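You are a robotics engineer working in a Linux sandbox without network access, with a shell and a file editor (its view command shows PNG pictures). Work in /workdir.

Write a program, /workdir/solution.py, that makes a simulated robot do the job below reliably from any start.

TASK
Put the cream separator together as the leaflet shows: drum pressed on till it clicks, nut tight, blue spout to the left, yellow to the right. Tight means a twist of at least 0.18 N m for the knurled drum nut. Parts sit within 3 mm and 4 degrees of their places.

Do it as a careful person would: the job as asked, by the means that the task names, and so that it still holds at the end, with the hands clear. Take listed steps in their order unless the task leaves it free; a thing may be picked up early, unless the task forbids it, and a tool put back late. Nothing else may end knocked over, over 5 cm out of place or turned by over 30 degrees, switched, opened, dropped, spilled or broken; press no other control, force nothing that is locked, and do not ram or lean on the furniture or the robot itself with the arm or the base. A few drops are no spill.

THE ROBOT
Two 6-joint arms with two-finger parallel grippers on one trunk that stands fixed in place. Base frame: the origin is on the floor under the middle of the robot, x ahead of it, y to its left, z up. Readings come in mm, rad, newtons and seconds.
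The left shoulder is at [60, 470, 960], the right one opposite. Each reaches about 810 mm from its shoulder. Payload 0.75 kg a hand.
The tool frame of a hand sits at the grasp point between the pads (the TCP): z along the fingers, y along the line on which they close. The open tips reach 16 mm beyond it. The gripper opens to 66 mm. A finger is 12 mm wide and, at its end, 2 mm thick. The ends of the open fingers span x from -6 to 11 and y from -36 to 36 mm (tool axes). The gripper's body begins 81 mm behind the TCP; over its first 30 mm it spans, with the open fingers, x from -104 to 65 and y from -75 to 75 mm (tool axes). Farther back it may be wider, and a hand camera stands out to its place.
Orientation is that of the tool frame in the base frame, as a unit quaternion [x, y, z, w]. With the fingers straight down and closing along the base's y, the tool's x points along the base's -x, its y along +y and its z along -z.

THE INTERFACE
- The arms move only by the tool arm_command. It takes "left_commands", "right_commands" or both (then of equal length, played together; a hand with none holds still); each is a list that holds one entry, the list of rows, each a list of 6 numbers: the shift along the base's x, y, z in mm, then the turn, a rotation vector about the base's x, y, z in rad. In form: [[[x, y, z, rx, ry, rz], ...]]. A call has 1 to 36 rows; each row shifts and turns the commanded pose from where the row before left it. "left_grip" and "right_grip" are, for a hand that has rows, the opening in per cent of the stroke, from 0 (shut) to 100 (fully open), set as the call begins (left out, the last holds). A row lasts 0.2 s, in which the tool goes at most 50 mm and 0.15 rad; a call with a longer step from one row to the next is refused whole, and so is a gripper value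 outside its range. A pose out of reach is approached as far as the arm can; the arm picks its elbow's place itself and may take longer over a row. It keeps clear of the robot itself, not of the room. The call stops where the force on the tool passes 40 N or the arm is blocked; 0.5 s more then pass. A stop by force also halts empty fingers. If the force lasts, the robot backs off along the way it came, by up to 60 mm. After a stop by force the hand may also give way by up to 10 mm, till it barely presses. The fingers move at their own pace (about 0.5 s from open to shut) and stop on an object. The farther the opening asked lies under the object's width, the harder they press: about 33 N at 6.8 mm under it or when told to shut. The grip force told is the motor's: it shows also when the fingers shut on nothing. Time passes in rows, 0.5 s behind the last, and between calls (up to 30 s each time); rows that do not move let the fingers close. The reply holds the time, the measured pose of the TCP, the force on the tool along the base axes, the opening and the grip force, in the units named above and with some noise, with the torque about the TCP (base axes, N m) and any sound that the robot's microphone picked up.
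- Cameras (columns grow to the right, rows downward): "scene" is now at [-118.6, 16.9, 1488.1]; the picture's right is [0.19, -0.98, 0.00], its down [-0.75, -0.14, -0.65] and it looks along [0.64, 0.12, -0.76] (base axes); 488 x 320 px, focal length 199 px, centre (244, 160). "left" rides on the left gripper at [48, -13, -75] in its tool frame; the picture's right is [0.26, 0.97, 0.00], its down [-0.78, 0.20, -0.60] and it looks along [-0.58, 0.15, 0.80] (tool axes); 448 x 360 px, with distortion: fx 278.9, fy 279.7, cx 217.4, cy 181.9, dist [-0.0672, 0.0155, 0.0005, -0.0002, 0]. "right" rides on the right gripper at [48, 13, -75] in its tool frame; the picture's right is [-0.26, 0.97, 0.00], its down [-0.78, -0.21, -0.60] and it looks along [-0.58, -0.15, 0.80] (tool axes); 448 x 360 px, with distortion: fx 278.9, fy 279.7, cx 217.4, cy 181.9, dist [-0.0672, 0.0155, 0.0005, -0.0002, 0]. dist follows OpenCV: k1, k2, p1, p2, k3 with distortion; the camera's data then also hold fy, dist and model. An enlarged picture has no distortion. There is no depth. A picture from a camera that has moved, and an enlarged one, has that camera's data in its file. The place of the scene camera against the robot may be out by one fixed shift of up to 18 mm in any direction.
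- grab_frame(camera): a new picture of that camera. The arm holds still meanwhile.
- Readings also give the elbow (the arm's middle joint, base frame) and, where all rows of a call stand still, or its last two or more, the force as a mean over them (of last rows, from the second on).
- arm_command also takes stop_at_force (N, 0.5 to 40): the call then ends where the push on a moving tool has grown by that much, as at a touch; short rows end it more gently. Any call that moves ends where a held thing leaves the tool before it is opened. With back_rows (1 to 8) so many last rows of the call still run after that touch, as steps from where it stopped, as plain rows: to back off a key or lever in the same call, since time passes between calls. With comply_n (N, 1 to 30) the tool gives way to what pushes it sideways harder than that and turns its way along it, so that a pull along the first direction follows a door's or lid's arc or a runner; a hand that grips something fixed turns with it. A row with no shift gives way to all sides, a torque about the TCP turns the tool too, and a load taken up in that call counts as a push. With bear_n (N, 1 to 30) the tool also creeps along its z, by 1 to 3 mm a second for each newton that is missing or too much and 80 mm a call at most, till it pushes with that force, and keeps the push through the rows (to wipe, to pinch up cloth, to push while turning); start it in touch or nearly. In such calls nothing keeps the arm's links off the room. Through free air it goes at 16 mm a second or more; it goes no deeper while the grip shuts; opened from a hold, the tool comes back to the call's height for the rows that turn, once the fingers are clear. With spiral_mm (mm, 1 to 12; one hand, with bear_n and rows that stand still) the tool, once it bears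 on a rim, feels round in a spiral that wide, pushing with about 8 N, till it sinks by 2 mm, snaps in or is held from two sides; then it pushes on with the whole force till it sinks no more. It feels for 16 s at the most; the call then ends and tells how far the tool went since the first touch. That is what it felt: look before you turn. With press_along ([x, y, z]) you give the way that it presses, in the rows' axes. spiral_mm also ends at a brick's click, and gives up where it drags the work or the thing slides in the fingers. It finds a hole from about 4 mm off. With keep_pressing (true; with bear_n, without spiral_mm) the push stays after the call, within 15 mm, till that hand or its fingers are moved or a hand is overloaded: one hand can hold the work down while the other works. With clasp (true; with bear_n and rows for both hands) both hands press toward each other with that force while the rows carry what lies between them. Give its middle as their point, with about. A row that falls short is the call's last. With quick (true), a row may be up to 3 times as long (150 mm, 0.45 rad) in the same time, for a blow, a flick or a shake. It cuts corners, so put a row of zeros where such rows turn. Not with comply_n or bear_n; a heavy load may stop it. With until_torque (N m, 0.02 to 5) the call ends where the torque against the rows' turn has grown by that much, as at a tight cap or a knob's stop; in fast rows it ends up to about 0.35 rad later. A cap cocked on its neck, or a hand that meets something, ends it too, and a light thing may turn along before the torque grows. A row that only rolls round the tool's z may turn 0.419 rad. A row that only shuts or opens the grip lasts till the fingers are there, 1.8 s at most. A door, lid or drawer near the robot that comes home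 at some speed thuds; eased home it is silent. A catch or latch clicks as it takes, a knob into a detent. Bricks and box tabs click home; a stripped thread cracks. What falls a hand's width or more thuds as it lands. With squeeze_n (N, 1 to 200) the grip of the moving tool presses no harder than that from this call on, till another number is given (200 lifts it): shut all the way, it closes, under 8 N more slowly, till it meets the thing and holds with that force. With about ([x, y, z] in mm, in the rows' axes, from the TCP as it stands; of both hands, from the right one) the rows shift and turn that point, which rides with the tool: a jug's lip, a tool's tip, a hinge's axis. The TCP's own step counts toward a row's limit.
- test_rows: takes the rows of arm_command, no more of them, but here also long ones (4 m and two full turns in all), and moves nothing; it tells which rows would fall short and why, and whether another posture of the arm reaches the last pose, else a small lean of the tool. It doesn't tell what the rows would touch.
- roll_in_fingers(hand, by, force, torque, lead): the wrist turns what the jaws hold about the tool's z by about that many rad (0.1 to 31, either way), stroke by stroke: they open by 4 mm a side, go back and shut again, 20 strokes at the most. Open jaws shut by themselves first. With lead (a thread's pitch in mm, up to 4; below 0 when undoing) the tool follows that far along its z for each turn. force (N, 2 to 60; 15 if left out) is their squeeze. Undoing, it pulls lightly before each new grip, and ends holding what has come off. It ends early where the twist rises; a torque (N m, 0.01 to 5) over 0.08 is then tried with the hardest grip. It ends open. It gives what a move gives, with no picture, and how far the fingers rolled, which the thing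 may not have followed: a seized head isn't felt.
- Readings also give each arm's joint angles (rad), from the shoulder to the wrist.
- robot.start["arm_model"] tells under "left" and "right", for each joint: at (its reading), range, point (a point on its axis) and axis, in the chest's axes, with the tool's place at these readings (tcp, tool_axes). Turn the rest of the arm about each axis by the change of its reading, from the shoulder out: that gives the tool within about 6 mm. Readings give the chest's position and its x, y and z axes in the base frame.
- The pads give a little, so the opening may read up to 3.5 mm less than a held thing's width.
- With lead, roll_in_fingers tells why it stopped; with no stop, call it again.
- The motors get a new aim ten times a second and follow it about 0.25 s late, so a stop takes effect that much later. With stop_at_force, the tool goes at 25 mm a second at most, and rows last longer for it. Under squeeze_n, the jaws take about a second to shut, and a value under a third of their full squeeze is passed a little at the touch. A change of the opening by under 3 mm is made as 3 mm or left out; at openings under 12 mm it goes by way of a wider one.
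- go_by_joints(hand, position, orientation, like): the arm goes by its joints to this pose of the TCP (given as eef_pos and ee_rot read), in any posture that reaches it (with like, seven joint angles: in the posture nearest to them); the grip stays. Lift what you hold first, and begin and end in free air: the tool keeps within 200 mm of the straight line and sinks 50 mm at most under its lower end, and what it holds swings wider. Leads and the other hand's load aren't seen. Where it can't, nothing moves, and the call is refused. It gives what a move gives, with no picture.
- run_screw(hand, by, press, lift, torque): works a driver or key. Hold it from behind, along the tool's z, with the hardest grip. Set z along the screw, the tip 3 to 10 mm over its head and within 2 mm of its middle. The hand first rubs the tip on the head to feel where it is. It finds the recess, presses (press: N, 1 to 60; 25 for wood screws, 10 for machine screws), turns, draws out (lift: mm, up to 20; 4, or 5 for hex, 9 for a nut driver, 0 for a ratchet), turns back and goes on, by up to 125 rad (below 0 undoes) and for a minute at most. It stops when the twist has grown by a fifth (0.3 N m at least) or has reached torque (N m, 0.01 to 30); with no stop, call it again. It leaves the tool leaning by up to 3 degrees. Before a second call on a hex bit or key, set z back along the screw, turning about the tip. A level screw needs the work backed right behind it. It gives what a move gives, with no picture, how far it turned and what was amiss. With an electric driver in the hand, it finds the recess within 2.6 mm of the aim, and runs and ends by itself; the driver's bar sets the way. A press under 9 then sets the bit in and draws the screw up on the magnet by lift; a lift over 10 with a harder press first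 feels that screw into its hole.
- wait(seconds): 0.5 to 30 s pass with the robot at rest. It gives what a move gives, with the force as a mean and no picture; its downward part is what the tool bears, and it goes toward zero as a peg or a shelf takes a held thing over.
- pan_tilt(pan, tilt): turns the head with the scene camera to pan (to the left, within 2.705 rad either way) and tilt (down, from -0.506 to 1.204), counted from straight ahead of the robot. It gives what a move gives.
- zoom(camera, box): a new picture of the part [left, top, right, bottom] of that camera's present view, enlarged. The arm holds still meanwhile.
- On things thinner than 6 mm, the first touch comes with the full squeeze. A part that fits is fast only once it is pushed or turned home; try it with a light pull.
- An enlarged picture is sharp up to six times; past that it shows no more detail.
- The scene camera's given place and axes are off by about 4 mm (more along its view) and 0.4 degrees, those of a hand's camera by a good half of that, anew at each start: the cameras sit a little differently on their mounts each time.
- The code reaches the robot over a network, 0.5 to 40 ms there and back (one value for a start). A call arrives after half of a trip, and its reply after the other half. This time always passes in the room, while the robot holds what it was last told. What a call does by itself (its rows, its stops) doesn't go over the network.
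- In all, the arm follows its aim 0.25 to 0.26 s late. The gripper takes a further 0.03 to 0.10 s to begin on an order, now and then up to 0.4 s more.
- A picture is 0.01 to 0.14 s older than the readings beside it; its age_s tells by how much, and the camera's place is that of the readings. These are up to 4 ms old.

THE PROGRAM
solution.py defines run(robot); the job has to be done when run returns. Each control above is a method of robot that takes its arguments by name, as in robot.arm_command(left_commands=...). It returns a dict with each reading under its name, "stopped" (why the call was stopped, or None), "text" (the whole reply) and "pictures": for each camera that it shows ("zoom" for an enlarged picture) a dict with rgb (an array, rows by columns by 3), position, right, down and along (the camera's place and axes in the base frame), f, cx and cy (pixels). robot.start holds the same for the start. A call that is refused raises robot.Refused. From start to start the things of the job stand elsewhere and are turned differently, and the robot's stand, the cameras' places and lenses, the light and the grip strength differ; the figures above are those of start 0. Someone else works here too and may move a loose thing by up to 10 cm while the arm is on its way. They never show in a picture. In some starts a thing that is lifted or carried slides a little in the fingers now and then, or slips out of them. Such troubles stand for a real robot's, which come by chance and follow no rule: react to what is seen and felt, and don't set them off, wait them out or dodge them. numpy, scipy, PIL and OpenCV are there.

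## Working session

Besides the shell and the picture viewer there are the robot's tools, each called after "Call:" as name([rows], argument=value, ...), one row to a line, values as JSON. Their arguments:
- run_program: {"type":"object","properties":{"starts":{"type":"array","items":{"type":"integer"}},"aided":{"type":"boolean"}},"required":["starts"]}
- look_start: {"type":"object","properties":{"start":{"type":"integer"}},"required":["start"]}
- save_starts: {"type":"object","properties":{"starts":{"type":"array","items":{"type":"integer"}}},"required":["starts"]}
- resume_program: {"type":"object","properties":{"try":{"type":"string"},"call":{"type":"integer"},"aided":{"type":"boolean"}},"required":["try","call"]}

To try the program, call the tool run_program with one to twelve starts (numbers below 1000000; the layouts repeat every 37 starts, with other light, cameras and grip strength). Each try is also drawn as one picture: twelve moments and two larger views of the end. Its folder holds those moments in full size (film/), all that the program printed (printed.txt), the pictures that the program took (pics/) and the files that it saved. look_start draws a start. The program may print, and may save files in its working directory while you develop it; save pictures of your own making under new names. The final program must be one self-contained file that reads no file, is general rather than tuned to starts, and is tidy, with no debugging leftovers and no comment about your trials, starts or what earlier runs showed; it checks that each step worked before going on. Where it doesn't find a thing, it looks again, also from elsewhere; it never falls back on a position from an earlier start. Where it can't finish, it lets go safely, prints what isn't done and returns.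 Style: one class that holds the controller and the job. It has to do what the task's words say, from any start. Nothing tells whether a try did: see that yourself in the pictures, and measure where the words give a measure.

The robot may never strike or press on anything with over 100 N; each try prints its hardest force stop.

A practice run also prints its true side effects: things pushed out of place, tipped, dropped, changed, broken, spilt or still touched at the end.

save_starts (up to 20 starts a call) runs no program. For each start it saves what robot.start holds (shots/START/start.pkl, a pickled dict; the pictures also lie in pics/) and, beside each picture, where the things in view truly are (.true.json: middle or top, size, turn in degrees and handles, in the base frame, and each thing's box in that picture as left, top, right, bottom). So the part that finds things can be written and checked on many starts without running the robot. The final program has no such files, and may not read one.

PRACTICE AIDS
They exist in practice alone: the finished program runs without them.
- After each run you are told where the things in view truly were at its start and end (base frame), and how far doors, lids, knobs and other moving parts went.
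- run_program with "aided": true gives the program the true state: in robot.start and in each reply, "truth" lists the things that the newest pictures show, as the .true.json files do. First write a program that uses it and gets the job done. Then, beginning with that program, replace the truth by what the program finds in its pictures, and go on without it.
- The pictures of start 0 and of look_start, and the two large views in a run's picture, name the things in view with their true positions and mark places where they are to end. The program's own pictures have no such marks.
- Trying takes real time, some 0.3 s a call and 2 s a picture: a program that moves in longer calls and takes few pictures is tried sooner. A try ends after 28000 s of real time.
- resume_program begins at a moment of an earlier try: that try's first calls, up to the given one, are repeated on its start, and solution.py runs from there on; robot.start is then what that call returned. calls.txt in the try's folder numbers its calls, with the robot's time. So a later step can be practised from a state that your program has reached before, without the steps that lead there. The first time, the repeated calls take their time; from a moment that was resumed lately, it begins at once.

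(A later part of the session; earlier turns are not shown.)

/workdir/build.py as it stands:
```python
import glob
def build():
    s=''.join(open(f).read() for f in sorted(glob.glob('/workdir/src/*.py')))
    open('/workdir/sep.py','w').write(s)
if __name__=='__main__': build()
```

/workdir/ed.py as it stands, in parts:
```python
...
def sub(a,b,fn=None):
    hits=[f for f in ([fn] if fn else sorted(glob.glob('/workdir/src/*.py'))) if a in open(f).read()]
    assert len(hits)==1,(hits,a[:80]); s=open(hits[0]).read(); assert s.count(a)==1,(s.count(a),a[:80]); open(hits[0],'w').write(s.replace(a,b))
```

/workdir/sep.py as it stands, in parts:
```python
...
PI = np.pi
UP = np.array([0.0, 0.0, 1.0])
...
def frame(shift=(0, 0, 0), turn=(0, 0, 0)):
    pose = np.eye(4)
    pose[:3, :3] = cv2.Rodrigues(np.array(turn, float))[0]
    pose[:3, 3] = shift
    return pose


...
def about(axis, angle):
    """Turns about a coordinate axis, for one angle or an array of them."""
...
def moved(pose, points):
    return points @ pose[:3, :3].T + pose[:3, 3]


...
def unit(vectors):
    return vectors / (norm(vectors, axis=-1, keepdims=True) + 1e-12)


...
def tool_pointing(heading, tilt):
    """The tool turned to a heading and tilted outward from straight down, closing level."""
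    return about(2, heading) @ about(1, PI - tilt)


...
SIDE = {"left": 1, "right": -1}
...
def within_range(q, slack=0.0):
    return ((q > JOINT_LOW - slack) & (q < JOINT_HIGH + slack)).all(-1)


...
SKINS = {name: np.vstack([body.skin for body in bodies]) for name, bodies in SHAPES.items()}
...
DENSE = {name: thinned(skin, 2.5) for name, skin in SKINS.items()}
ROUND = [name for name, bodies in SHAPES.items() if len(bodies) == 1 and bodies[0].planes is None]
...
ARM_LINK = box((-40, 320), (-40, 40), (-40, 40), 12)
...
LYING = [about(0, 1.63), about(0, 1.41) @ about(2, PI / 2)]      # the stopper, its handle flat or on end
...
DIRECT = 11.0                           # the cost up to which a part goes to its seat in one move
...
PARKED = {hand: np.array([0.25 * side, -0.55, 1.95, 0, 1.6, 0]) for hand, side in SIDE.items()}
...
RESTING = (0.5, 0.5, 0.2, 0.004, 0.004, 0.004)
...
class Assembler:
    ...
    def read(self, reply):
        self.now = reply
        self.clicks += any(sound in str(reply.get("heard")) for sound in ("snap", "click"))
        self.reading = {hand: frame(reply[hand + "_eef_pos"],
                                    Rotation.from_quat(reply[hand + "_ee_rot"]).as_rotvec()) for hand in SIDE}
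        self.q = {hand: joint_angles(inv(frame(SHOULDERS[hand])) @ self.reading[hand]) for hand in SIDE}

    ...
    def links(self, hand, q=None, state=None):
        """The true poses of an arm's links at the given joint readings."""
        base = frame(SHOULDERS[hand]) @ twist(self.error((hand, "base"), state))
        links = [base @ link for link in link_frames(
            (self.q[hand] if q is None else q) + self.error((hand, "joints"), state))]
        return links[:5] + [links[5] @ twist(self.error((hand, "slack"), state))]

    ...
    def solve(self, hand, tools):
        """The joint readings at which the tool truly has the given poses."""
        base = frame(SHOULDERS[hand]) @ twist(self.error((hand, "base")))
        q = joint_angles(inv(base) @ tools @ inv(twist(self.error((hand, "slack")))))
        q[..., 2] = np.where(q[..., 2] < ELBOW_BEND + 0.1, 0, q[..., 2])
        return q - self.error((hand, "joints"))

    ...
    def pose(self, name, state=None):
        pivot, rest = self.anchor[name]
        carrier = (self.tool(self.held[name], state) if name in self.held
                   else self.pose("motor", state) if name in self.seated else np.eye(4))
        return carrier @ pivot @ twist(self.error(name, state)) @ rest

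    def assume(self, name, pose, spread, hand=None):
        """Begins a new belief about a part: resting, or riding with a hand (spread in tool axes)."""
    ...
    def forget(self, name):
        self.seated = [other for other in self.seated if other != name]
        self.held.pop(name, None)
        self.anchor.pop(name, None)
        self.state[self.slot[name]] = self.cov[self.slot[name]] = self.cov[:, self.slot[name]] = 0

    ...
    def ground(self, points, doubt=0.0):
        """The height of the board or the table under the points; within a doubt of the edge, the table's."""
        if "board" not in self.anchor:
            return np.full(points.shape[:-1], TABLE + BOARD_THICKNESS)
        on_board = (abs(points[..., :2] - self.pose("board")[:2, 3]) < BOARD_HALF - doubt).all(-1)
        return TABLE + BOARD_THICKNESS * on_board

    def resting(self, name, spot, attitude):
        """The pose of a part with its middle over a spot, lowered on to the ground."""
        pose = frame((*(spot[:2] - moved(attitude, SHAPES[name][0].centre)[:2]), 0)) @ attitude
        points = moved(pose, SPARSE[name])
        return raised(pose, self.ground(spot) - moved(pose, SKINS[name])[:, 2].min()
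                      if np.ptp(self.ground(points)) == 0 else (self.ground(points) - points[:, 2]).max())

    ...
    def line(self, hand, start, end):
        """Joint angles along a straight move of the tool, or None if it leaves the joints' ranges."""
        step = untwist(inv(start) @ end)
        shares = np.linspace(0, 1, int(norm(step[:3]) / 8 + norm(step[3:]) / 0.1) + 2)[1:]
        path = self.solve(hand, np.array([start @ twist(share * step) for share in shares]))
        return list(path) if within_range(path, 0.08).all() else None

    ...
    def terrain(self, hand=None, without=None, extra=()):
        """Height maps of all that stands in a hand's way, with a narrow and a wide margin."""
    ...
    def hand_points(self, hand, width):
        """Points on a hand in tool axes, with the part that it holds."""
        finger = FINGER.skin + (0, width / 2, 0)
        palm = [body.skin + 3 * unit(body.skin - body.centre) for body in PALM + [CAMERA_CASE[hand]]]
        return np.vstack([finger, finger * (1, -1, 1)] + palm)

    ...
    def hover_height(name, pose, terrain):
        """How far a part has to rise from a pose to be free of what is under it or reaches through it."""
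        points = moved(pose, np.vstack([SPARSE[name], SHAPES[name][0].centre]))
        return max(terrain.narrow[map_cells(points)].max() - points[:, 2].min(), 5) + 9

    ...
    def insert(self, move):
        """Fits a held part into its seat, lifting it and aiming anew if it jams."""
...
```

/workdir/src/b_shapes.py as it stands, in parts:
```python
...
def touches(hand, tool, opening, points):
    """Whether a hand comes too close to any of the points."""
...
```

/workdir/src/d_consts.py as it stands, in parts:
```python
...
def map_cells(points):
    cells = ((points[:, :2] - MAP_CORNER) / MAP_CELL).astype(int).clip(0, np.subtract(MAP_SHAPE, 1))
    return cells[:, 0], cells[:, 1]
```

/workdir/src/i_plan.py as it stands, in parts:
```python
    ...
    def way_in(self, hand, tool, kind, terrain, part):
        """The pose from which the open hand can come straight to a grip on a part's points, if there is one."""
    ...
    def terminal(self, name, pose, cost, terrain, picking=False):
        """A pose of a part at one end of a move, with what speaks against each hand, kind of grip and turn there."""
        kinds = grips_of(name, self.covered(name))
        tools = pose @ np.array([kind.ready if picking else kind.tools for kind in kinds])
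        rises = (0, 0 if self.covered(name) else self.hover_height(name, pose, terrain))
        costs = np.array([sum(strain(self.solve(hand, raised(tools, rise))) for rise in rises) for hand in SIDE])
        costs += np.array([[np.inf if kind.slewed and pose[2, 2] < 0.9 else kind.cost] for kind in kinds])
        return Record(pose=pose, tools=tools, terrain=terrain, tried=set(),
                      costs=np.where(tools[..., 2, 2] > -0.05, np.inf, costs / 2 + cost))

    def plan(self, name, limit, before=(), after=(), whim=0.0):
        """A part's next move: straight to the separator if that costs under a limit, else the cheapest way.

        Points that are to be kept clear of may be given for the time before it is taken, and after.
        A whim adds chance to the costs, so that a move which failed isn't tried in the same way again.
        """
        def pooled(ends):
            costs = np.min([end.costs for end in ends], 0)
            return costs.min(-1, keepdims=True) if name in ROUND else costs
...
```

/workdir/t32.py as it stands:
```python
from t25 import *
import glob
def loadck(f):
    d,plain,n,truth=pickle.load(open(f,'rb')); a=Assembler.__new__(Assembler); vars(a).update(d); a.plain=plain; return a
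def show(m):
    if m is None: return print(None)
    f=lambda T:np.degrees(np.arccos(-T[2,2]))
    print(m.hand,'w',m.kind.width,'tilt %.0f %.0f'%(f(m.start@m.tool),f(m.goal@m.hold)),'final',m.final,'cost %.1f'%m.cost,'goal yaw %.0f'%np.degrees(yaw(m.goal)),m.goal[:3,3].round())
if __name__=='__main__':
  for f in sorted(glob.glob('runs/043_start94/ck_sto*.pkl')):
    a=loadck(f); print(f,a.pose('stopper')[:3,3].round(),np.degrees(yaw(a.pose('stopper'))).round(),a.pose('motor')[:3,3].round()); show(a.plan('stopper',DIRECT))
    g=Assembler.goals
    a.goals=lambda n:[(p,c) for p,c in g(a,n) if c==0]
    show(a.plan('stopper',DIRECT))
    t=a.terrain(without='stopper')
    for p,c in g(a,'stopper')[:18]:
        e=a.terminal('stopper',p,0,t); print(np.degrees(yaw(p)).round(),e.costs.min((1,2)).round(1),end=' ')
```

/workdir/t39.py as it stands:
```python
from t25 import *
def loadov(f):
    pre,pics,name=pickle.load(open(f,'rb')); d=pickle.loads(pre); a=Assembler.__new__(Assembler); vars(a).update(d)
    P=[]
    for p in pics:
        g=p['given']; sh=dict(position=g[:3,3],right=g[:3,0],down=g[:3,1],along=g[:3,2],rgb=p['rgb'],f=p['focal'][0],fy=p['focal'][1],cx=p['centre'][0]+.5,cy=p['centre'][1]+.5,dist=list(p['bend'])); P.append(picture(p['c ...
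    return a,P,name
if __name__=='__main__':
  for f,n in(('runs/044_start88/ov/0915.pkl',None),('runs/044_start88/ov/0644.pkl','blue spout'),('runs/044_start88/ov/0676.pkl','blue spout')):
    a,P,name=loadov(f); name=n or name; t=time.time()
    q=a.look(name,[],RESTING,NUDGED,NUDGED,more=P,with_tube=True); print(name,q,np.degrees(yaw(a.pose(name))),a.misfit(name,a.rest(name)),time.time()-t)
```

View /workdir/v/a.png

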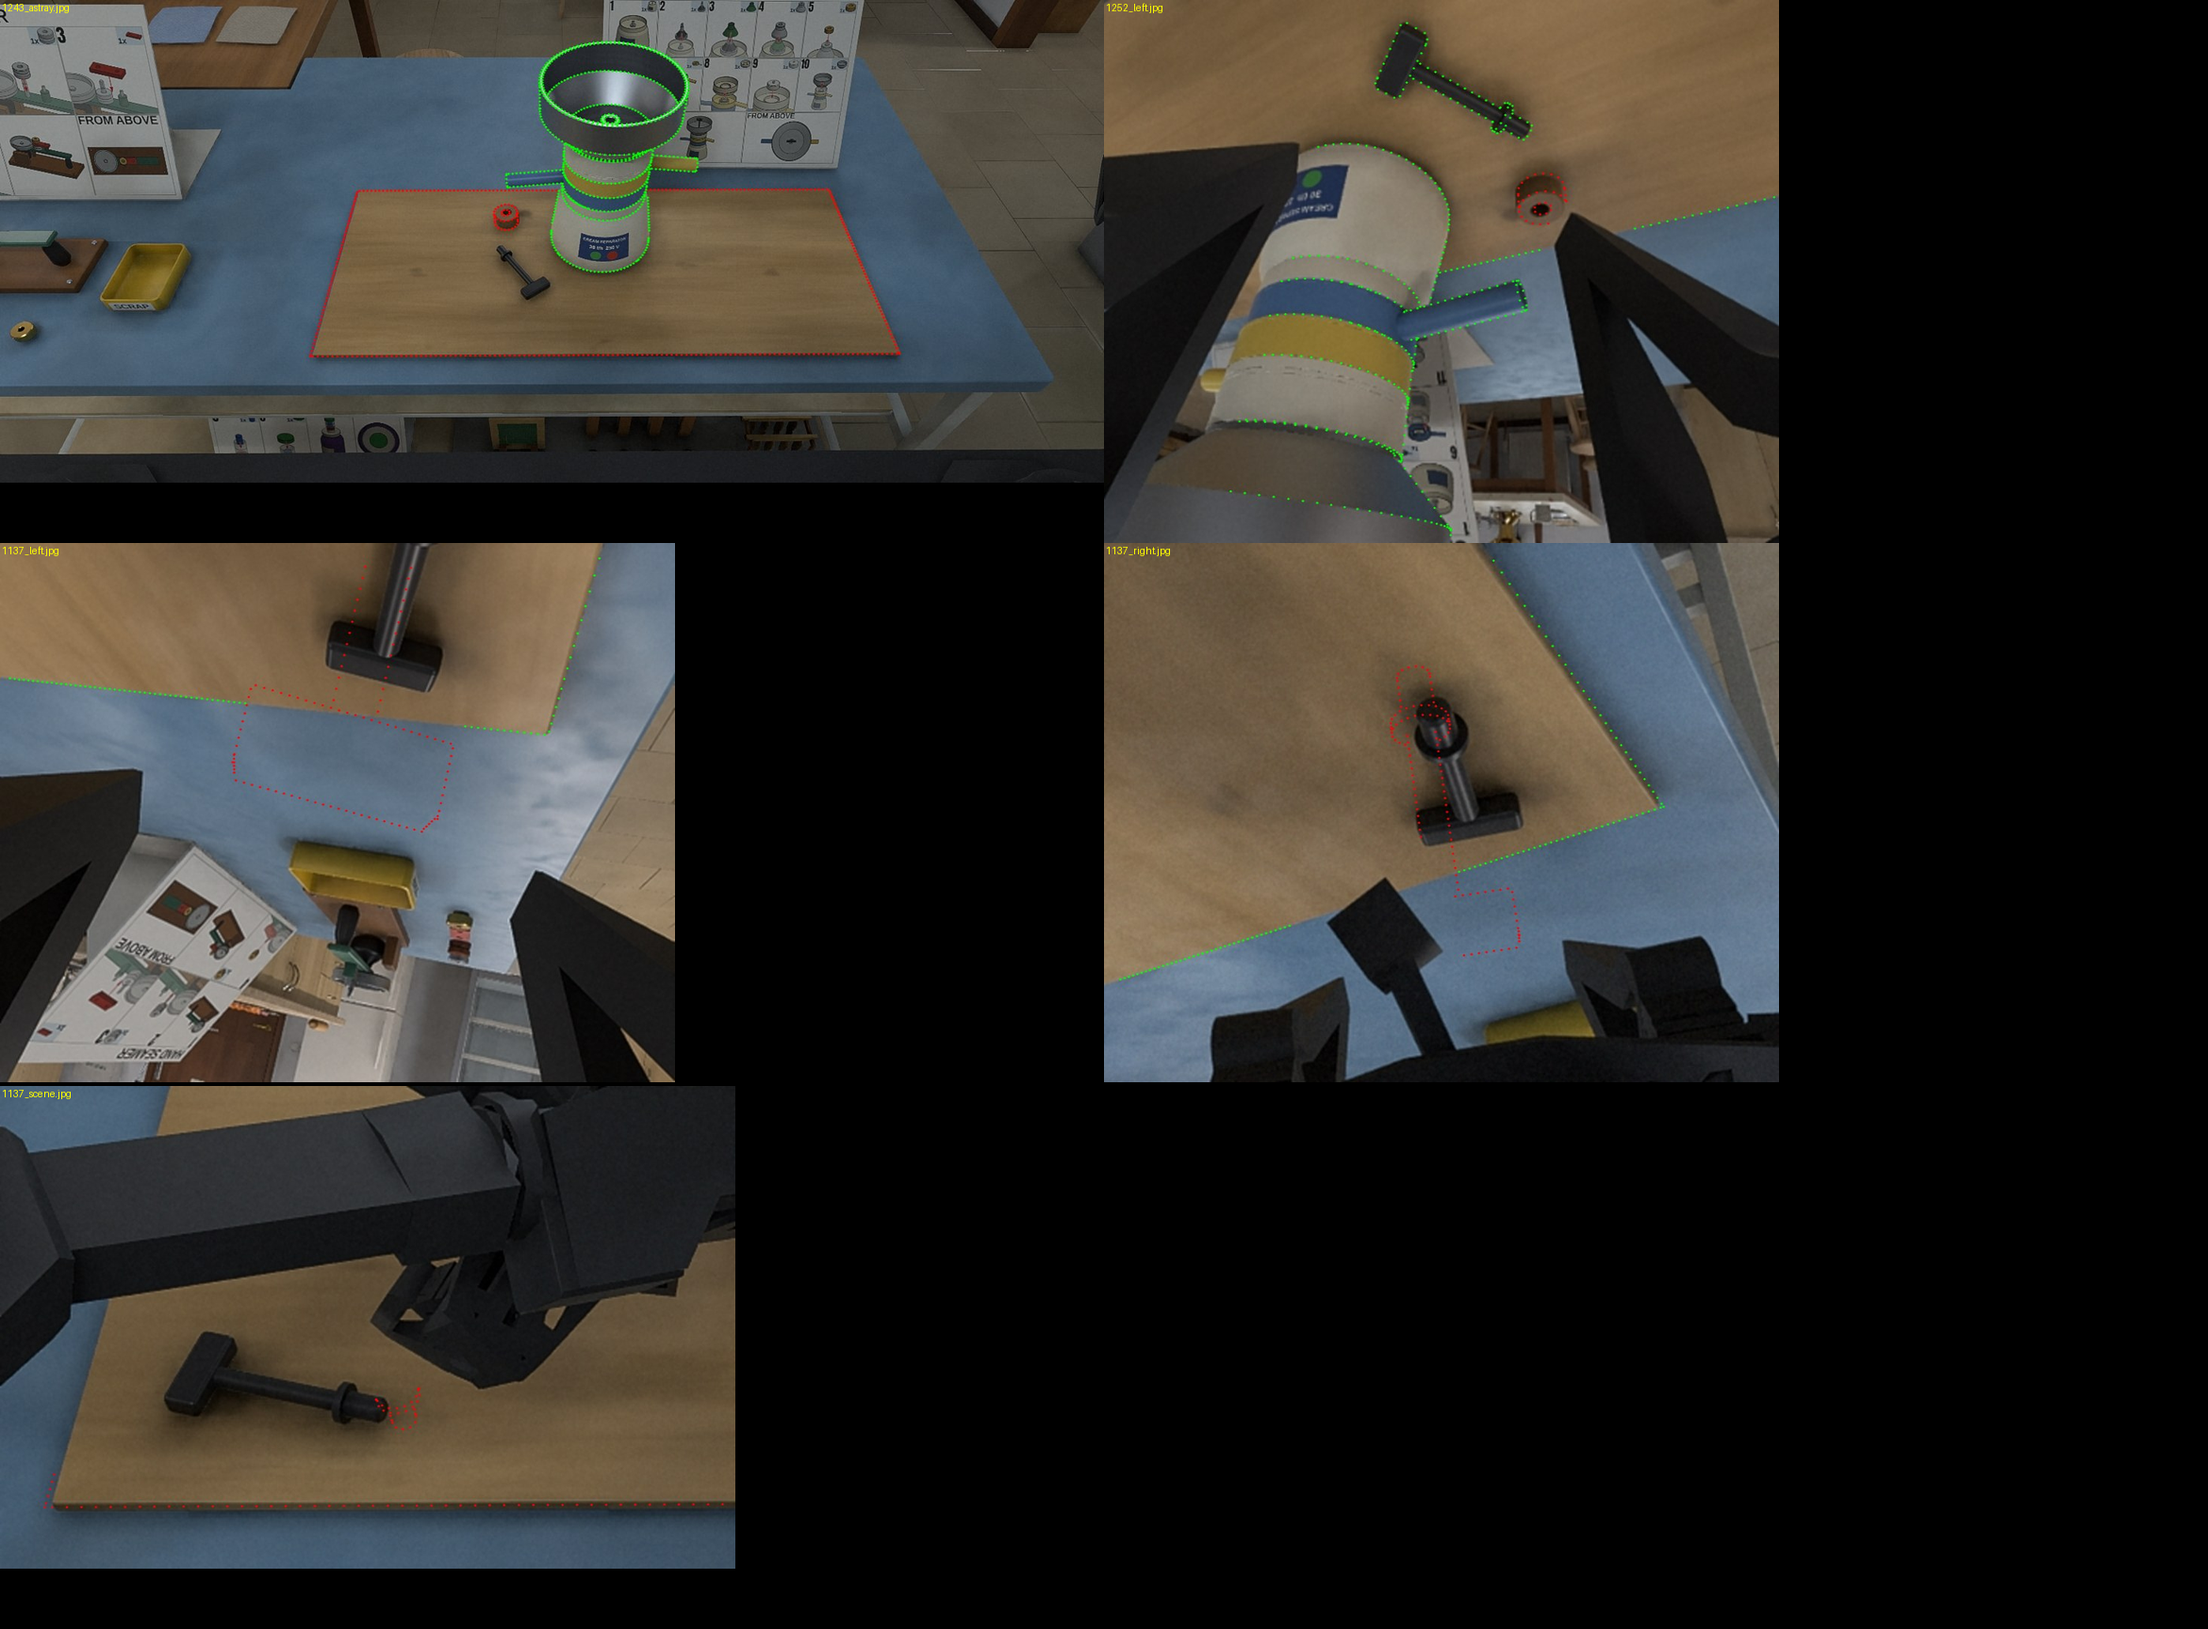

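```bash
cd /workdir; cp -r src old/src_046; cat ed.py; cat > e53.py <<'E'
from ed import sub
import re
s=open('src/i_plan.py').read()
i=s.index('    def plan(self')
new='''    def cheapest_way(self, name, layers):
        """The cheapest clear way of a part by one end out of each layer, if there is one.

        Gives its cost and, for picking up and putting down in turn, the end and the grip: hand, kind and turn.
        """
        def pooled(costs):
            return costs.min(-1, keepdims=True) if name in ROUND else costs

        def step(end, grip):
            return end, ((*grip[:2], end.costs[grip[:2]].argmin()) if name in ROUND else grip)

        def clear(end, grip):
            if grip not in end.tried:
                end.tried.add(grip)
                if self.way_in(list(SIDE)[grip[0]], end.tools[grip[1:]], end.kinds[grip[1]], end.terrain,
                               moved(end.pose, DENSE[name])) is None:
                    end.costs[grip] = np.inf
            return end.costs[grip] < np.inf

        for _ in range(4000):
            onward = [pooled(np.array([end.costs for end in layers[-1]]))]
            for ends in layers[-2:0:-1]:
                costs = pooled(np.array([end.costs for end in ends]))
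                onward.insert(0, costs + (costs + onward[0].min(0)).min((1, 2, 3), keepdims=True))
            end, steps = layers[0][0], []
            cost = (pooled(end.costs) + onward[0].min(0)).min()
            if cost == np.inf:
                break
            for ends, costs in zip(layers[1:], onward):
                grip = np.unravel_index((pooled(end.costs) + costs.min(0)).argmin(), costs.shape[1:])
                steps.append(step(end, grip))
                end = ends[costs[(slice(None), *grip)].argmin()]
                steps.append(step(end, grip))
            if all(clear(*step) for step in steps):
                return cost, steps
        return np.inf, []

    def plan(self, name, limit, before=(), after=(), whim=0.0):
        """A part's next move: straight to the separator if that costs under a limit, else the cheapest way.

        Points that are to be kept clear of may be given for the time before it is taken, and after.
        A whim adds chance to the costs, so that a move which failed isn't tried in the same way again.
        """
        later = self.terrain(without=name, extra=after)
        start = self.terminal(name, self.pose(name), 0, self.terrain(without=name, extra=before), True)
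        start.costs += whim * self.random.random(start.costs.shape[:2] + (1,))
        goals = [self.terminal(name, *goal, later) for goal in self.goals(name)]
        cost, steps = self.cheapest_way(name, [[start], goals]) if limit else (np.inf, [])
        stages = [self.terminal(name, *stage, later) for stage in self.stages(name, later)] if cost > limit else []
        for count in (1, 2):
            if stages and (count == 1 or not steps):
                cost, steps = min((cost, steps), self.cheapest_way(name, [[start], *[stages] * count, goals]),
                                  key=lambda way: way[0])
        if not steps:
            return None
        (_, (hand, kind, turn)), (end, (_, _, end_turn)) = steps[:2]
        hold, final = start.kinds[kind].tools[turn], len(steps) == 2
        return Record(name=name, hand=list(SIDE)[hand], kind=start.kinds[kind], start=start.pose, hold=hold,
                      tool=start.kinds[kind].ready[turn], final=final, cost=cost, watched=final or name == "stopper",
                      goal=end.tools[kind, end_turn] @ inv(hold))
'''
open('src/i_plan.py','w').write(s[:i]+new)
sub('''        return Record(pose=pose, tools=tools, terrain=terrain, tried=set(),''','''        return Record(pose=pose, kinds=kinds, tools=tools, terrain=terrain, tried=set(),''')
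E
PYTHONPATH=. python e53.py; python build.py; cat > t54.py <<'E'
from t32 import *
from t39 import loadov
import time
a=loadck('runs/046_start127/ck_blu650.pkl')
P=a.pose('blue spout')
a.assume('blue spout',frame(P[:3,3],(0,0,np.radians(-2))),RESTING)
n='blue spout'
for i in range(3):
    t=time.time(); m=a.plan(n,DIRECT); show(m); print(time.time()-t)
a,pics,name=loadov('runs/046_start107/ov/1252.pkl')
b=loadck('runs/046_start107/ck_sto1225.pkl')
P=b.pose('stopper'); print(P.round(2))
M=b.pose('motor')[:3,3]
P2=frame(M+(-28.6,156.1,10.4))@about(2,np.radians(6.5))@frame(-P[:3,3])@P
b.assume('stopper',P2,RESTING)
for i in range(2):
    t=time.time(); m=b.plan('stopper',DIRECT); show(m); print(time.time()-t)
E
OMP_NUM_THREADS=1 python t54.py
```

```text
import glob
def sub(a,b,fn=None):
    hits=[f for f in ([fn] if fn else sorted(glob.glob('/workdir/src/*.py'))) if a in open(f).read()]
    assert len(hits)==1,(hits,a[:80]); s=open(hits[0]).read(); assert s.count(a)==1,(s.count(a),a[:80]); open(hits[0],'w').write(s.replace(a,b))
right w 3 tilt 8 8 final False cost 18.8 goal yaw -120 [ 520. -126.  758.]
1.366457462310791
right w 3 tilt 8 8 final False cost 18.8 goal yaw -120 [ 520. -126.  758.]
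1.3735325336456299
right w 3 tilt 8 8 final False cost 18.8 goal yaw -120 [ 520. -126.  758.]
1.4090282917022705
[[  0.5   -0.04  -0.87 473.11]
 [ -0.87  -0.02  -0.49  52.79]
 [  0.     1.    -0.04 770.23]
 [  0.     0.     0.     1.  ]]
None
2.3817825317382812
None
1.9426066875457764
```

```bash
cd /workdir; cat > t55.py <<'E'
from t32 import *
import time,collections
b=loadck('runs/046_start107/ck_sto1225.pkl')
P=b.pose('stopper')
M=b.pose('motor')[:3,3]
P2=frame(M+(-28.6,156.1,10.4))@about(2,np.radians(6.5))@frame(-P[:3,3])@P
b.assume('stopper',P2,RESTING)
n='stopper'
t=b.terrain(without=n)
print('hover',b.hover_height(n,P2,t))
e=b.terminal(n,P2,0,t,True)
ok=np.argwhere(e.costs<np.inf); print(len(ok),e.costs.shape)
why=collections.Counter()
part=moved(P2,DENSE[n])
for h,k,tn in ok:
    hand=list(SIDE)[h]; kind=e.kinds[k]; tool=e.tools[k,tn]
    points = b.hand_points(hand, kind.opening); there = moved(tool, points)
    bad=there[:, 2] < t.narrow[map_cells(there)]
    if bad.any():
        why[(hand,'terrain', 'under' if t.narrow[map_cells(there)][bad].max()>800 else 'ground')]+=1; continue
    if touches(hand,tool,kind.opening,part): why[(hand,'touch')]+=1; continue
    w=b.way_in(hand,tool,kind,t,part)
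    why[(hand,'ok' if w is not None else 'noway')]+=1
    if w is not None: print(hand,kind.width,e.costs[h,k,tn].round(1),tool[:3,2].round(2))
print(why)
print(M, moved(P2,np.array([[0,0,0.],[0,0,96]]))-M)
E
OMP_NUM_THREADS=1 python t55.py; cat src/b_shapes.py | sed -n 1,170p
```

```text
hover 14
218 (2, 1838, 2)
Counter({('left', 'terrain', 'ground'): 102, ('left', 'terrain', 'under'): 58, ('right', 'terrain', 'ground'): 39, ('right', 'terrain', 'under'): 19})
[566.2  -73.63 758.  ] [[ -28.6   156.1    10.4 ]
 [-106.02   99.46    6.54]]
# ---------------------------------------------------------------- shapes

def thinned(points, step):
    """About one point for each cube of the given size, in shuffled order."""
    kept = np.unique(np.round(points / step).astype(int), axis=0, return_index=True)[1]
    return points[np.random.default_rng(0).permutation(kept)]


def lathe(profile, place=np.eye(4)):
    """A body of revolution from (radius, height, whether the crease there shows as an edge)."""
    profile = np.array(profile, float)
    corners, rings = profile[:, :2], []
    for a, b in zip(corners, corners[1:]):
        for r, z in np.linspace(a, b, int(norm(b - a) / 1.5) + 2):
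            angles = np.linspace(0, 2 * PI, int(r * 4.2) + 2)
            rings.append(np.c_[r * np.cos(angles), r * np.sin(angles), np.full(len(angles), z)])
    middle = (corners[:, 1].min() + corners[:, 1].max()) / 2
    return Record(profile=corners, creases=np.flatnonzero(profile[:, 2]), planes=None, place=place,
                  skin=moved(place, np.vstack(rings)), centre=middle * UP,
                  size=norm(corners - (0, middle), axis=1).max())


def block(*sections, step=1.5, rounding=0.0):
    """The convex body around rectangles, each (z, x from, x to, y from, y to)."""
    corners = np.array([(x, y, s[0]) for s in sections for x in s[1:3] for y in s[3:5]], float)
    hull, skin = ConvexHull(corners), []
    for triangle in corners[hull.simplices]:
        n = int(norm(triangle - triangle[[1, 2, 0]], axis=1).max() / step) + 1
        i, j = np.triu_indices(n + 1)
        skin.append(np.c_[i, j - i, n - j] / n @ triangle)
    centre = corners.mean(0)
    return Record(corners=corners, planes=np.unique(hull.equations.round(5), axis=0), place=np.eye(4),
                  skin=np.vstack([thinned(np.vstack(skin), step), corners]), centre=centre,
                  size=norm(corners - centre, axis=1).max(), rounding=rounding)


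def box(x, y, z, step=1.5, rounding=0.0):
    return block((z[0], *x, *y), (z[1], *x, *y), step=step, rounding=rounding)


def tube(length):
    return lathe([(0, 0, 0), (9.3, 0, 0), (9.3, length, 1), (0, length, 0)],
                 frame((0, -60.5, 18), (PI / 2 + 6.7 / length, 0, 0)))


def tray(hole, length):
    """A spout: a ring-shaped tray with a tube."""
    return [lathe([(hole, 6.5, 0), (54.5, 0, 0), (54.5, 6.3, 0), (60, 6.3, 1), (60, 32.1, 1), (57.1, 32.1, 1),
                   (57.1, 9.5, 0), (hole + 3.3, 9.5, 0), (hole + 3.3, 22.2, 1), (hole, 22.2, 1), (hole, 6.5, 1)]),
            tube(length)]


TABLE, BOARD_THICKNESS = 750.0, 8.0
BOARD_HALF = np.array([165.0, 400.0])
SHAPES = {
    "board": [box((-165, 165), (-400, 400), (-0.1, 0), 10)],
    "leaflet": [box((0, 2), (-211, 211), (0, 300), 3)],
    "holder": [lathe([(6.6, 0, 0), (18.5, 0, 1), (18.5, 20, 1), (6.6, 20, 1), (6.6, 0, 0)])],
    "motor": [lathe([(0, 0, 0), (72.6, 0, 0), (76.2, 8, 1), (76, 20.7, 0), (68.7, 70.8, 0), (65, 95, 0),
                     (60, 100.2, 1), (60, 118.1, 1), (57.3, 118.1, 1), (57.3, 100.2, 0), (11.6, 100.2, 0),
                     (11.6, 106.5, 1), (5, 106.5, 0), (5, 123, 0), (3.8, 124.5, 1), (0, 124.5, 0)])],
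    "drum": [lathe([(0, 0, 0), (28.8, 0, 1), (28.8, 12, 1), (25, 12, 0), (11.2, 34, 1), (7, 34, 0),
                    (7, 56, 1), (5.1, 56, 0), (5.1, 69, 1), (0, 69, 0)])],
    "cone": [lathe([(24, 0, 0), (25.9, 0, 1), (13.8, 20, 0), (10.7, 20, 0), (10.7, 34, 1), (7.5, 34, 1),
                    (7.5, 18, 0), (24, 0, 0)])],
    "cover": [lathe([(27, 0, 0), (29.1, 0, 1), (29.1, 7.6, 1), (17.6, 28.2, 1), (17.6, 43, 0), (16.6, 44.1, 1),
                     (7.5, 44.1, 1), (7.5, 28, 0), (27, 0, 0)])],
    "nut": [lathe([(6.3, 0, 0), (14.4, 0, 1), (14.4, 10.9, 0), (13.7, 12, 1), (6.3, 12, 1), (6.3, 0, 0)])],
    "blue spout": tray(31.7, 79.5),
    "yellow spout": tray(21.8, 64.8),
    "chamber": [lathe([(0, 0, 0), (54.5, 0, 0), (54.5, 6.5, 0), (60, 6.5, 1), (60, 42.1, 1), (57.1, 42.1, 1),
                       (57.1, 12, 0), (26.3, 12, 0), (26.3, 24, 1), (23.5, 24, 1), (23.5, 16, 0), (0, 16, 0)])],
    "float": [lathe([(0, 0, 0), (19.6, 0, 0), (21.6, 2, 1), (21.6, 16, 1), (19.6, 18.1, 1), (3.9, 18.1, 0),
                     (3.9, 22, 0), (3, 23.1, 1), (0, 23.1, 0)])],
    "bowl": [lathe([(0, 0, 0), (54.7, 0, 1), (54.7, 6.5, 0), (57.1, 6.5, 0), (91.8, 42.1, 1), (91.8, 84, 1),
                    (88.1, 84, 1), (88.1, 42.8, 1), (57, 10.2, 1), (11.8, 10.2, 0), (11.8, 26.3, 1), (7.8, 26.3, 1),
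                    (7.8, 8, 0), (0, 8, 0)])],
    "stopper": [lathe([(0, 0, 0), (5.7, 0, 1), (5.7, 18.5, 0), (10, 18.5, 1), (10, 22.3, 1), (4.85, 22.3, 0),
                       (4.85, 86.8, 0), (0, 86.8, 0)]), box((-21.7, 21.7), (-5.8, 5.8), (86.8, 104.2), rounding=2.5)],
}

SKINS = {name: np.vstack([body.skin for body in bodies]) for name, bodies in SHAPES.items()}
SPARSE = {name: thinned(skin, 5) for name, skin in SKINS.items()}
DENSE = {name: thinned(skin, 2.5) for name, skin in SKINS.items()}
ROUND = [name for name, bodies in SHAPES.items() if len(bodies) == 1 and bodies[0].planes is None]

# The hand in tool axes. A finger's pad lies at y = 0.
FINGER = block((16, -1, 8, 0, 2), (0, -6, 11, 0, 8), (-20, -15, 16, 0, 17), (-50, -35, 26, 0, 27),
               (-78, -30, 32, 0, 29), step=4)
FINGER_UNDERSIDE = np.array([10.0, 0, 5])
PAD = block((16, -1, 8, 0, 0.1), (0, -6, 11, 0, 0.1), (-5, -8, 12, 0, 0.1), step=1).skin
PALM = [block((-100, -20, 15, -76, 76), (-76, -20, 15, -76, 76), step=6),
        box((-38, 33), (-35, 35), (-100, -76), 6), box((-40, 18), (-28, 28), (-140, -100), 6),
        box((-112, -40), (-25, 25), (-140, -93), 6), box((-35, 35), (-35, 35), (-215, -140), 8)]
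CAMERA_CASE = {"left": box((33, 65), (-24, -3), (-93, -73), 5), "right": box((33, 65), (3, 24), (-93, -73), 5)}
CAMERA_MOUNT = {"left": ((48, -13, -75), (-0.58, 0.15, 0.8)), "right": ((48, 13, -75), (-0.58, -0.15, 0.8))}
ARM_LINK = box((-40, 320), (-40, 40), (-40, 40), 12)


def touches(hand, tool, opening, points):
    """Whether a hand comes too close to any of the points."""
    local = moved(inv(tool), points)
    beside = np.c_[local[:, 0], abs(local[:, 1]) - opening / 2, local[:, 2]]
    tests = [(FINGER, beside, 2.0)] + [(body, local, 5.0) for body in PALM + [CAMERA_CASE[hand]]]
    return any((body.planes[:, :3] @ spots.T + body.planes[:, 3:]).max(0).min() < margin
               for body, spots, margin in tests)


def outline(body, eye, step):
    """Points on a body's creases and silhouette seen from eye, with tangents and surface normals."""
    if body.planes is not None:
        parts = [np.zeros((0, 9))]
        for a, b in itertools.combinations(body.corners, 2):
            outward = np.sign((a + b) / 2 - body.centre) * (a == b)
            if np.count_nonzero(outward) == 2 and np.count_nonzero(outward * (eye - a) > 0) == 1:
                n = int(np.clip(norm(b - a) / step, 1, 120))
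                across = unit(np.cross(b - a, eye - a))
                inset = body.rounding * (outward - across * np.sign(across @ outward))
                points = a - inset + np.outer((np.arange(n) + 0.5) / n, b - a)
                normal = unit(outward) + inset / 0.4
                parts.append(np.c_[points, np.tile(np.r_[unit(b - a), normal], (n, 1))])
        return np.split(np.vstack(parts), 3, axis=1)
    corners = body.profile
    along = unit(np.diff(corners, axis=0))
    outward = along[:, ::-1] * (1, -1)
    at_corner = unit(np.r_[outward[:1], outward] + np.r_[outward, outward[-1:]])
    bearing, rows = np.arctan2(eye[1], eye[0]), [np.zeros((0, 8))]
    for i in body.creases:
        n = int(np.clip(2 * PI * corners[i, 0] / step, 8, 100))
        rows.append(np.c_[bearing + (np.arange(n) + 0.5) * 2 * PI / n,
                          np.tile([*corners[i], 0, 0, *at_corner[i], 1], (n, 1))])
    for a, b, direction, normal in zip(corners, corners[1:], along, outward):
        if b[1] - a[1] > 2:
            grazing = (a[0] + direction[0] / direction[1] * (eye[2] - a[1])) / (norm(eye[:2]) + 1e-6)
            if abs(grazing) < 0.98:
                n = int(np.clip(norm(b - a) / step, 1, 25))
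                places = a + np.outer((np.arange(n) + 0.5) / n, b - a)
                rows += [np.c_[np.full(n, bearing + side * np.arccos(grazing)), places,
                               np.tile([*direction, *normal, 0], (n, 1))] for side in (1, -1)]
    rows = np.vstack(rows)
    c, s = np.cos(rows[:, 0]), np.sin(rows[:, 0])
    points, tangents, normals = (np.c_[rows[:, k] * c, rows[:, k] * s, rows[:, k + 1]] for k in (1, 3, 5))
    return points, tangents + rows[:, 7:] * np.c_[-s, c, 0 * c], normals


def hides(body, points, eye, margin):
    """Which points a body hides from the eye; all in the body's axes."""
    rays = eye - points
    share = np.clip(((body.centre - points) * rays).sum(1) / (rays ** 2).sum(1), 0, 1)
    near = norm(points + share[:, None] * rays - body.centre, axis=1) < body.size + margin
    if not near.any():
        return near
    p, d = points[near], rays[near]
    if body.planes is not None:
        rate = d @ body.planes[:, :3].T + 1e-9
        t = (margin - p @ body.planes[:, :3].T - body.planes[:, 3]) / rate
        near[near] = np.where(rate < 0, t, 0).max(1).clip(0) < np.where(rate > 0, t, 1).min(1).clip(None, 1)
        return near
    (r0, z0), (dr, dz) = body.profile[:-1].T, np.diff(body.profile, axis=0).T
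    dz = np.where(abs(dz) < 1e-3, 1e-3, dz)
    radius, growth = r0 + dr / dz * (p[:, 2:] - z0), dr / dz * d[:, 2:]
    a = (d[:, :2] ** 2).sum(1)[:, None] - growth ** 2 + 1e-12
    b = (p[:, :2] * d[:, :2]).sum(1)[:, None] - radius * growth
    square = b * b - a * ((p[:, :2] ** 2).sum(1)[:, None] - radius ** 2)
    t = (np.multiply.outer((1, -1), np.sqrt(abs(square))) - b) / a
    part = (p[:, 2:] + t * d[:, 2:] - z0) / dz
    near[near] = ((square > 0) & (t > 0) & (t < 1) & (part >= 0) & (part <= 1)).any((0, 2))
    return near
```

```bash
cd /workdir; cat > t56.py <<'E'
from t32 import *
import time,collections,sys
rng=np.random.default_rng(1); n='stopper'
res=[]
for run in ('046_start107','046_start128','046_start117','046_start122'):
    f=sorted(glob.glob(f'runs/{run}/ck_sto*.pkl'),key=lambda f:int(f.split('sto')[-1][:-4]))[-1]
    b=loadck(f); M=b.pose('motor')[:3,3]; b.forget(n)
    for h in SIDE: b.q[h]=PARKED[h]
    print(run,M.round(),len(b.seated))
    k=0
    while k<30:
        r=rng.uniform(100,210); th=rng.uniform(PI/2-0.4,3*PI/2+0.4)
        P=b.resting(n,M+(r*np.cos(th),r*np.sin(th),0),about(2,rng.uniform(0,2*PI))@LYING[0])
        pts=moved(P,DENSE[n])
        if norm(pts[:,:2]-M[:2],axis=1).min()<82 or norm(pts[:,:2]-b.pose('holder')[:2,3],axis=1).min()<24: continue
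        k+=1
        b.assume(n,P,RESTING); t=b.terrain(without=n); e=b.terminal(n,P,0,t,True); part=pts
        good=[e.costs[h,kk,tn] for h,kk,tn in np.argwhere(e.costs<np.inf) if b.way_in(list(SIDE)[h],e.tools[kk,tn],e.kinds[kk],t,part) is not None]
        res.append((r,np.degrees(th),len(good)))
    print([(int(a),int(c),d) for a,c,d in sorted(res[-30:])],flush=True)
res=np.array(res)
for lo in (100,130,160,190): m=(res[:,0]>=lo)&(res[:,0]<lo+30); print(lo,m.sum(),(res[m,2]>0).mean().round(2))
E
time OMP_NUM_THREADS=1 python t56.py
```

```text
046_start107 [566. -74. 758.] 9
[(100, 126, 0), (108, 125, 0), (116, 252, 0), (122, 126, 25), (127, 240, 0), (130, 176, 2), (136, 245, 0), (140, 168, 0), (146, 217, 1), (149, 97, 0), (156, 182, 34), (156, 281, 0), (164, 256, 14), (165, 125, 29), (176, 107, 5), (176, 96, 4), (179, 255, 10), (179, 214, 8), (185, 205, 16), (186, 110, 35), (190, 267, 9), (191, 159, 45), (191, 81, 1), (194, 265, 4), (195, 209, 26), (198, 162, 38), (204, 137, 53), (205, 230, 35), (206, 101, 35), (209, 122, 30)]
046_start128 [531.  81. 758.] 9
[(112, 112, 0), (122, 290, 0), (131, 243, 0), (133, 156, 0), (134, 137, 14), (139, 238, 19), (141, 180, 0), (142, 245, 0), (149, 151, 21), (153, 115, 2), (154, 286, 0), (155, 244, 4), (159, 168, 19), (162, 102, 1), (166, 249, 6), (168, 223, 15), (175, 180, 22), (178, 129, 0), (182, 167, 7), (183, 201, 37), (184, 185, 30), (185, 186, 21), (192, 155, 50), (193, 95, 17), (194, 232, 44), (199, 70, 12), (204, 246, 50), (206, 157, 32), (206, 242, 36), (209, 126, 51)]
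046_start117 [578. -67. 758.] 9
[(107, 78, 0), (117, 166, 0), (121, 122, 2), (123, 160, 0), (129, 131, 9), (129, 197, 12), (130, 191, 3), (147, 221, 0), (154, 162, 22), (157, 175, 28), (165, 125, 12), (168, 123, 10), (168, 179, 13), (169, 206, 27), (171, 280, 2), (171, 204, 28), (173, 223, 13), (182, 95, 14), (188, 244, 35), (189, 275, 10), (191, 107, 2), (191, 78, 0), (192, 279, 35), (196, 161, 40), (197, 138, 33), (200, 183, 12), (201, 207, 45), (204, 213, 51), (205, 237, 5), (206, 170, 54)]
046_start122 [517. -16. 758.] 9
[(117, 129, 0), (118, 273, 0), (118, 205, 0), (122, 146, 11), (123, 139, 13), (128, 155, 14), (131, 280, 5), (131, 284, 0), (144, 146, 1), (147, 94, 0), (152, 247, 1), (152, 211, 0), (160, 276, 27), (161, 196, 18), (161, 263, 5), (167, 123, 3), (169, 153, 30), (171, 130, 33), (174, 166, 22), (176, 255, 3), (177, 136, 35), (178, 230, 28), (178, 284, 5), (178, 192, 31), (179, 263, 26), (183, 137, 44), (189, 172, 16), (200, 260, 21), (203, 250, 41), (208, 158, 47)]
100 19 0.37
130 28 0.54
160 42 0.98
190 31 0.97
real	0m21.292s
user	0m21.116s
sys	0m0.160s
```

```bash
cd /workdir; cat > t57.py <<'E'
from t32 import *
import sep
import time,collections,sys
from scipy.spatial import cKDTree
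mode=sys.argv[1]
def grips2():
    places = [((0, 0, 96), 12, 36, 0, 0, 0)]
    places += [((0, 0, 96), 44, 64, 90 + turn, 0, 0.5 + abs(turn) / 6) for turn in (0, -14, 14)]
    places += [((0, 0, height), 9, OPEN, turn, 0, 3) for height in (74, 52, 32) for turn in np.arange(0, 180, STEP)]
    for (place, width, opening, turn, slew, cost), depth in itertools.product(places, DEPTHS):
        for tilt in np.radians(np.arange(0, 100, 5) if place[2] > 90 else np.arange(T0, 181-T0, 7.5)):
            tools, ready = (about(2, np.radians([turn, turn + 180])) @ frame(place) @ tool_pointing(heading, tilt)
                            @ frame((-3.5, 0, depth - 16)) for heading in (0, np.radians(slew)))
            yield Record(tools=tools, ready=ready, width=width, opening=opening, wall=0, slewed=slew != 0,
                         cost=cost + 0.5 * tilt ** 2 + (depth < 8))
OPEN,STEP,T0,DEPTHS=26,15,45,(8,3.5)
if 'o' in mode: OPEN=20
if 's' in mode: STEP=7.5
if 't' in mode: T0=30
if 'd' in mode: DEPTHS=(8,3.5,2)
sep.stopper_grips=grips2
def exact(b,hand,tool,kind,tree,part):
    points = b.hand_points(hand, kind.opening)
    there=moved(tool,points)
    if (there[:,2]<b.ground(there)+1).any() or touches(hand,tool,kind.opening,part): return None
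    def ok(q):
        L=b.links(hand,q); p=np.vstack([moved(L[5],points),moved(L[2],ARM_LINK.skin)])
        return (p[:,2]>b.ground(p)+1).all() and tree.query(p,distance_upper_bound=4)[0].min()>3.9
    if not ok(b.solve(hand,tool)): return None
    for upward in (0, 0.6, 3):
        away = unit(upward * UP - tool[:3, 2])
        path = b.line(hand, tool, frame(45 * away) @ tool)
        if (path is not None and within_range(path[-1]) and all(ok(q) for q in path)
                and not any(touches(hand, frame(way * away) @ tool, kind.opening, part) for way in range(9, 46, 9))):
            return frame(45 * away) @ tool
rng=np.random.default_rng(1); n='stopper'
res=[]
for run in ('046_start107','046_start128','046_start117','046_start122'):
    f=sorted(glob.glob(f'runs/{run}/ck_sto*.pkl'),key=lambda f:int(f.split('sto')[-1][:-4]))[-1]
    b=loadck(f); M=b.pose('motor')[:3,3]; b.forget(n)
    for h in SIDE: b.q[h]=PARKED[h]
    tree=cKDTree(np.vstack([moved(b.pose(m),SKINS[m]) for m in b.anchor if m!='board']))
    k=0
    while k<20:
        r=rng.uniform(100,160); th=rng.uniform(PI/2-0.4,3*PI/2+0.4)
        P=b.resting(n,M+(r*np.cos(th),r*np.sin(th),0),about(2,rng.uniform(0,2*PI))@LYING[0])
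        pts=moved(P,DENSE[n])
        if norm(pts[:,:2]-M[:2],axis=1).min()<82 or norm(pts[:,:2]-b.pose('holder')[:2,3],axis=1).min()<24: continue
        k+=1
        b.assume(n,P,RESTING); t=b.terrain(without=n); e=b.terminal(n,P,0,t,True); part=pts
        good=any((exact(b,list(SIDE)[h],e.tools[kk,tn],e.kinds[kk],tree,part) if 'x' in mode else b.way_in(list(SIDE)[h],e.tools[kk,tn],e.kinds[kk],t,part)) is not None for h,kk,tn in np.argwhere(e.costs<np.inf))
        res.append((r,np.degrees(th),good))
res=np.array(res)
print(mode,[(res[(res[:,0]>=lo)&(res[:,0]<lo+30),2]>0).mean().round(2) for lo in (100,130)],[(int(a),int(c)) for a,c,d in res if not d])
E
for m in - x t o; do OMP_NUM_THREADS=1 python t57.py $m & done; wait; for m in os ost ostx tx; do OMP_NUM_THREADS=1 python t57.py $m & done; wait
```

```text
- [np.float64(0.29), np.float64(0.79)] [(130, 281), (116, 176), (130, 93), (108, 252), (149, 267), (114, 240), (141, 107), (100, 126), (106, 112), (118, 156), (112, 290), (122, 180), (129, 286), (136, 249), (123, 245), (117, 243), (125, 221), (112, 160), (157, 237), (140, 223), (138, 280), (137, 123), (103, 78), (121, 80), (149, 107), (137, 179), (148, 275), (109, 166), (124, 146)]
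o [np.float64(0.29), np.float64(0.8)] [(130, 281), (116, 176), (130, 93), (108, 252), (149, 267), (114, 240), (141, 107), (100, 126), (106, 112), (118, 156), (112, 290), (122, 180), (129, 286), (136, 249), (123, 245), (117, 243), (125, 221), (112, 160), (157, 237), (140, 223), (138, 280), (137, 123), (103, 78), (121, 80), (137, 179), (148, 275), (109, 166), (124, 146)]
t [np.float64(0.29), np.float64(0.79)] [(130, 281), (116, 176), (130, 93), (108, 252), (149, 267), (114, 240), (141, 107), (100, 126), (106, 112), (118, 156), (112, 290), (122, 180), (129, 286), (136, 249), (123, 245), (117, 243), (125, 221), (112, 160), (157, 237), (140, 223), (138, 280), (137, 123), (103, 78), (121, 80), (149, 107), (137, 179), (148, 275), (109, 166), (124, 146)]
x [np.float64(0.62), np.float64(0.88)] [(130, 281), (130, 93), (108, 252), (151, 265), (141, 107), (100, 126), (106, 112), (112, 290), (129, 286), (123, 245), (138, 280), (103, 78), (121, 80), (149, 107), (148, 275), (109, 166)]
tx [np.float64(0.62), np.float64(0.88)] [(130, 281), (130, 93), (108, 252), (151, 265), (141, 107), (100, 126), (106, 112), (112, 290), (129, 286), (123, 245), (138, 280), (103, 78), (121, 80), (149, 107), (148, 275), (109, 166)]
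ost [np.float64(0.29), np.float64(0.86)] [(130, 281), (116, 176), (130, 93), (108, 252), (149, 267), (114, 240), (141, 107), (100, 126), (106, 112), (118, 156), (112, 290), (122, 180), (129, 286), (136, 249), (123, 245), (117, 243), (125, 221), (112, 160), (138, 280), (103, 78), (121, 80), (137, 179), (148, 275), (109, 166), (124, 146)]
os [np.float64(0.29), np.float64(0.86)] [(130, 281), (116, 176), (130, 93), (108, 252), (149, 267), (114, 240), (141, 107), (100, 126), (106, 112), (118, 156), (112, 290), (122, 180), (129, 286), (136, 249), (123, 245), (117, 243), (125, 221), (112, 160), (138, 280), (103, 78), (121, 80), (137, 179), (148, 275), (109, 166), (124, 146)]
ostx [np.float64(0.75), np.float64(1.0)] [(100, 126), (106, 112), (112, 290), (129, 286), (103, 78), (121, 80)]
```

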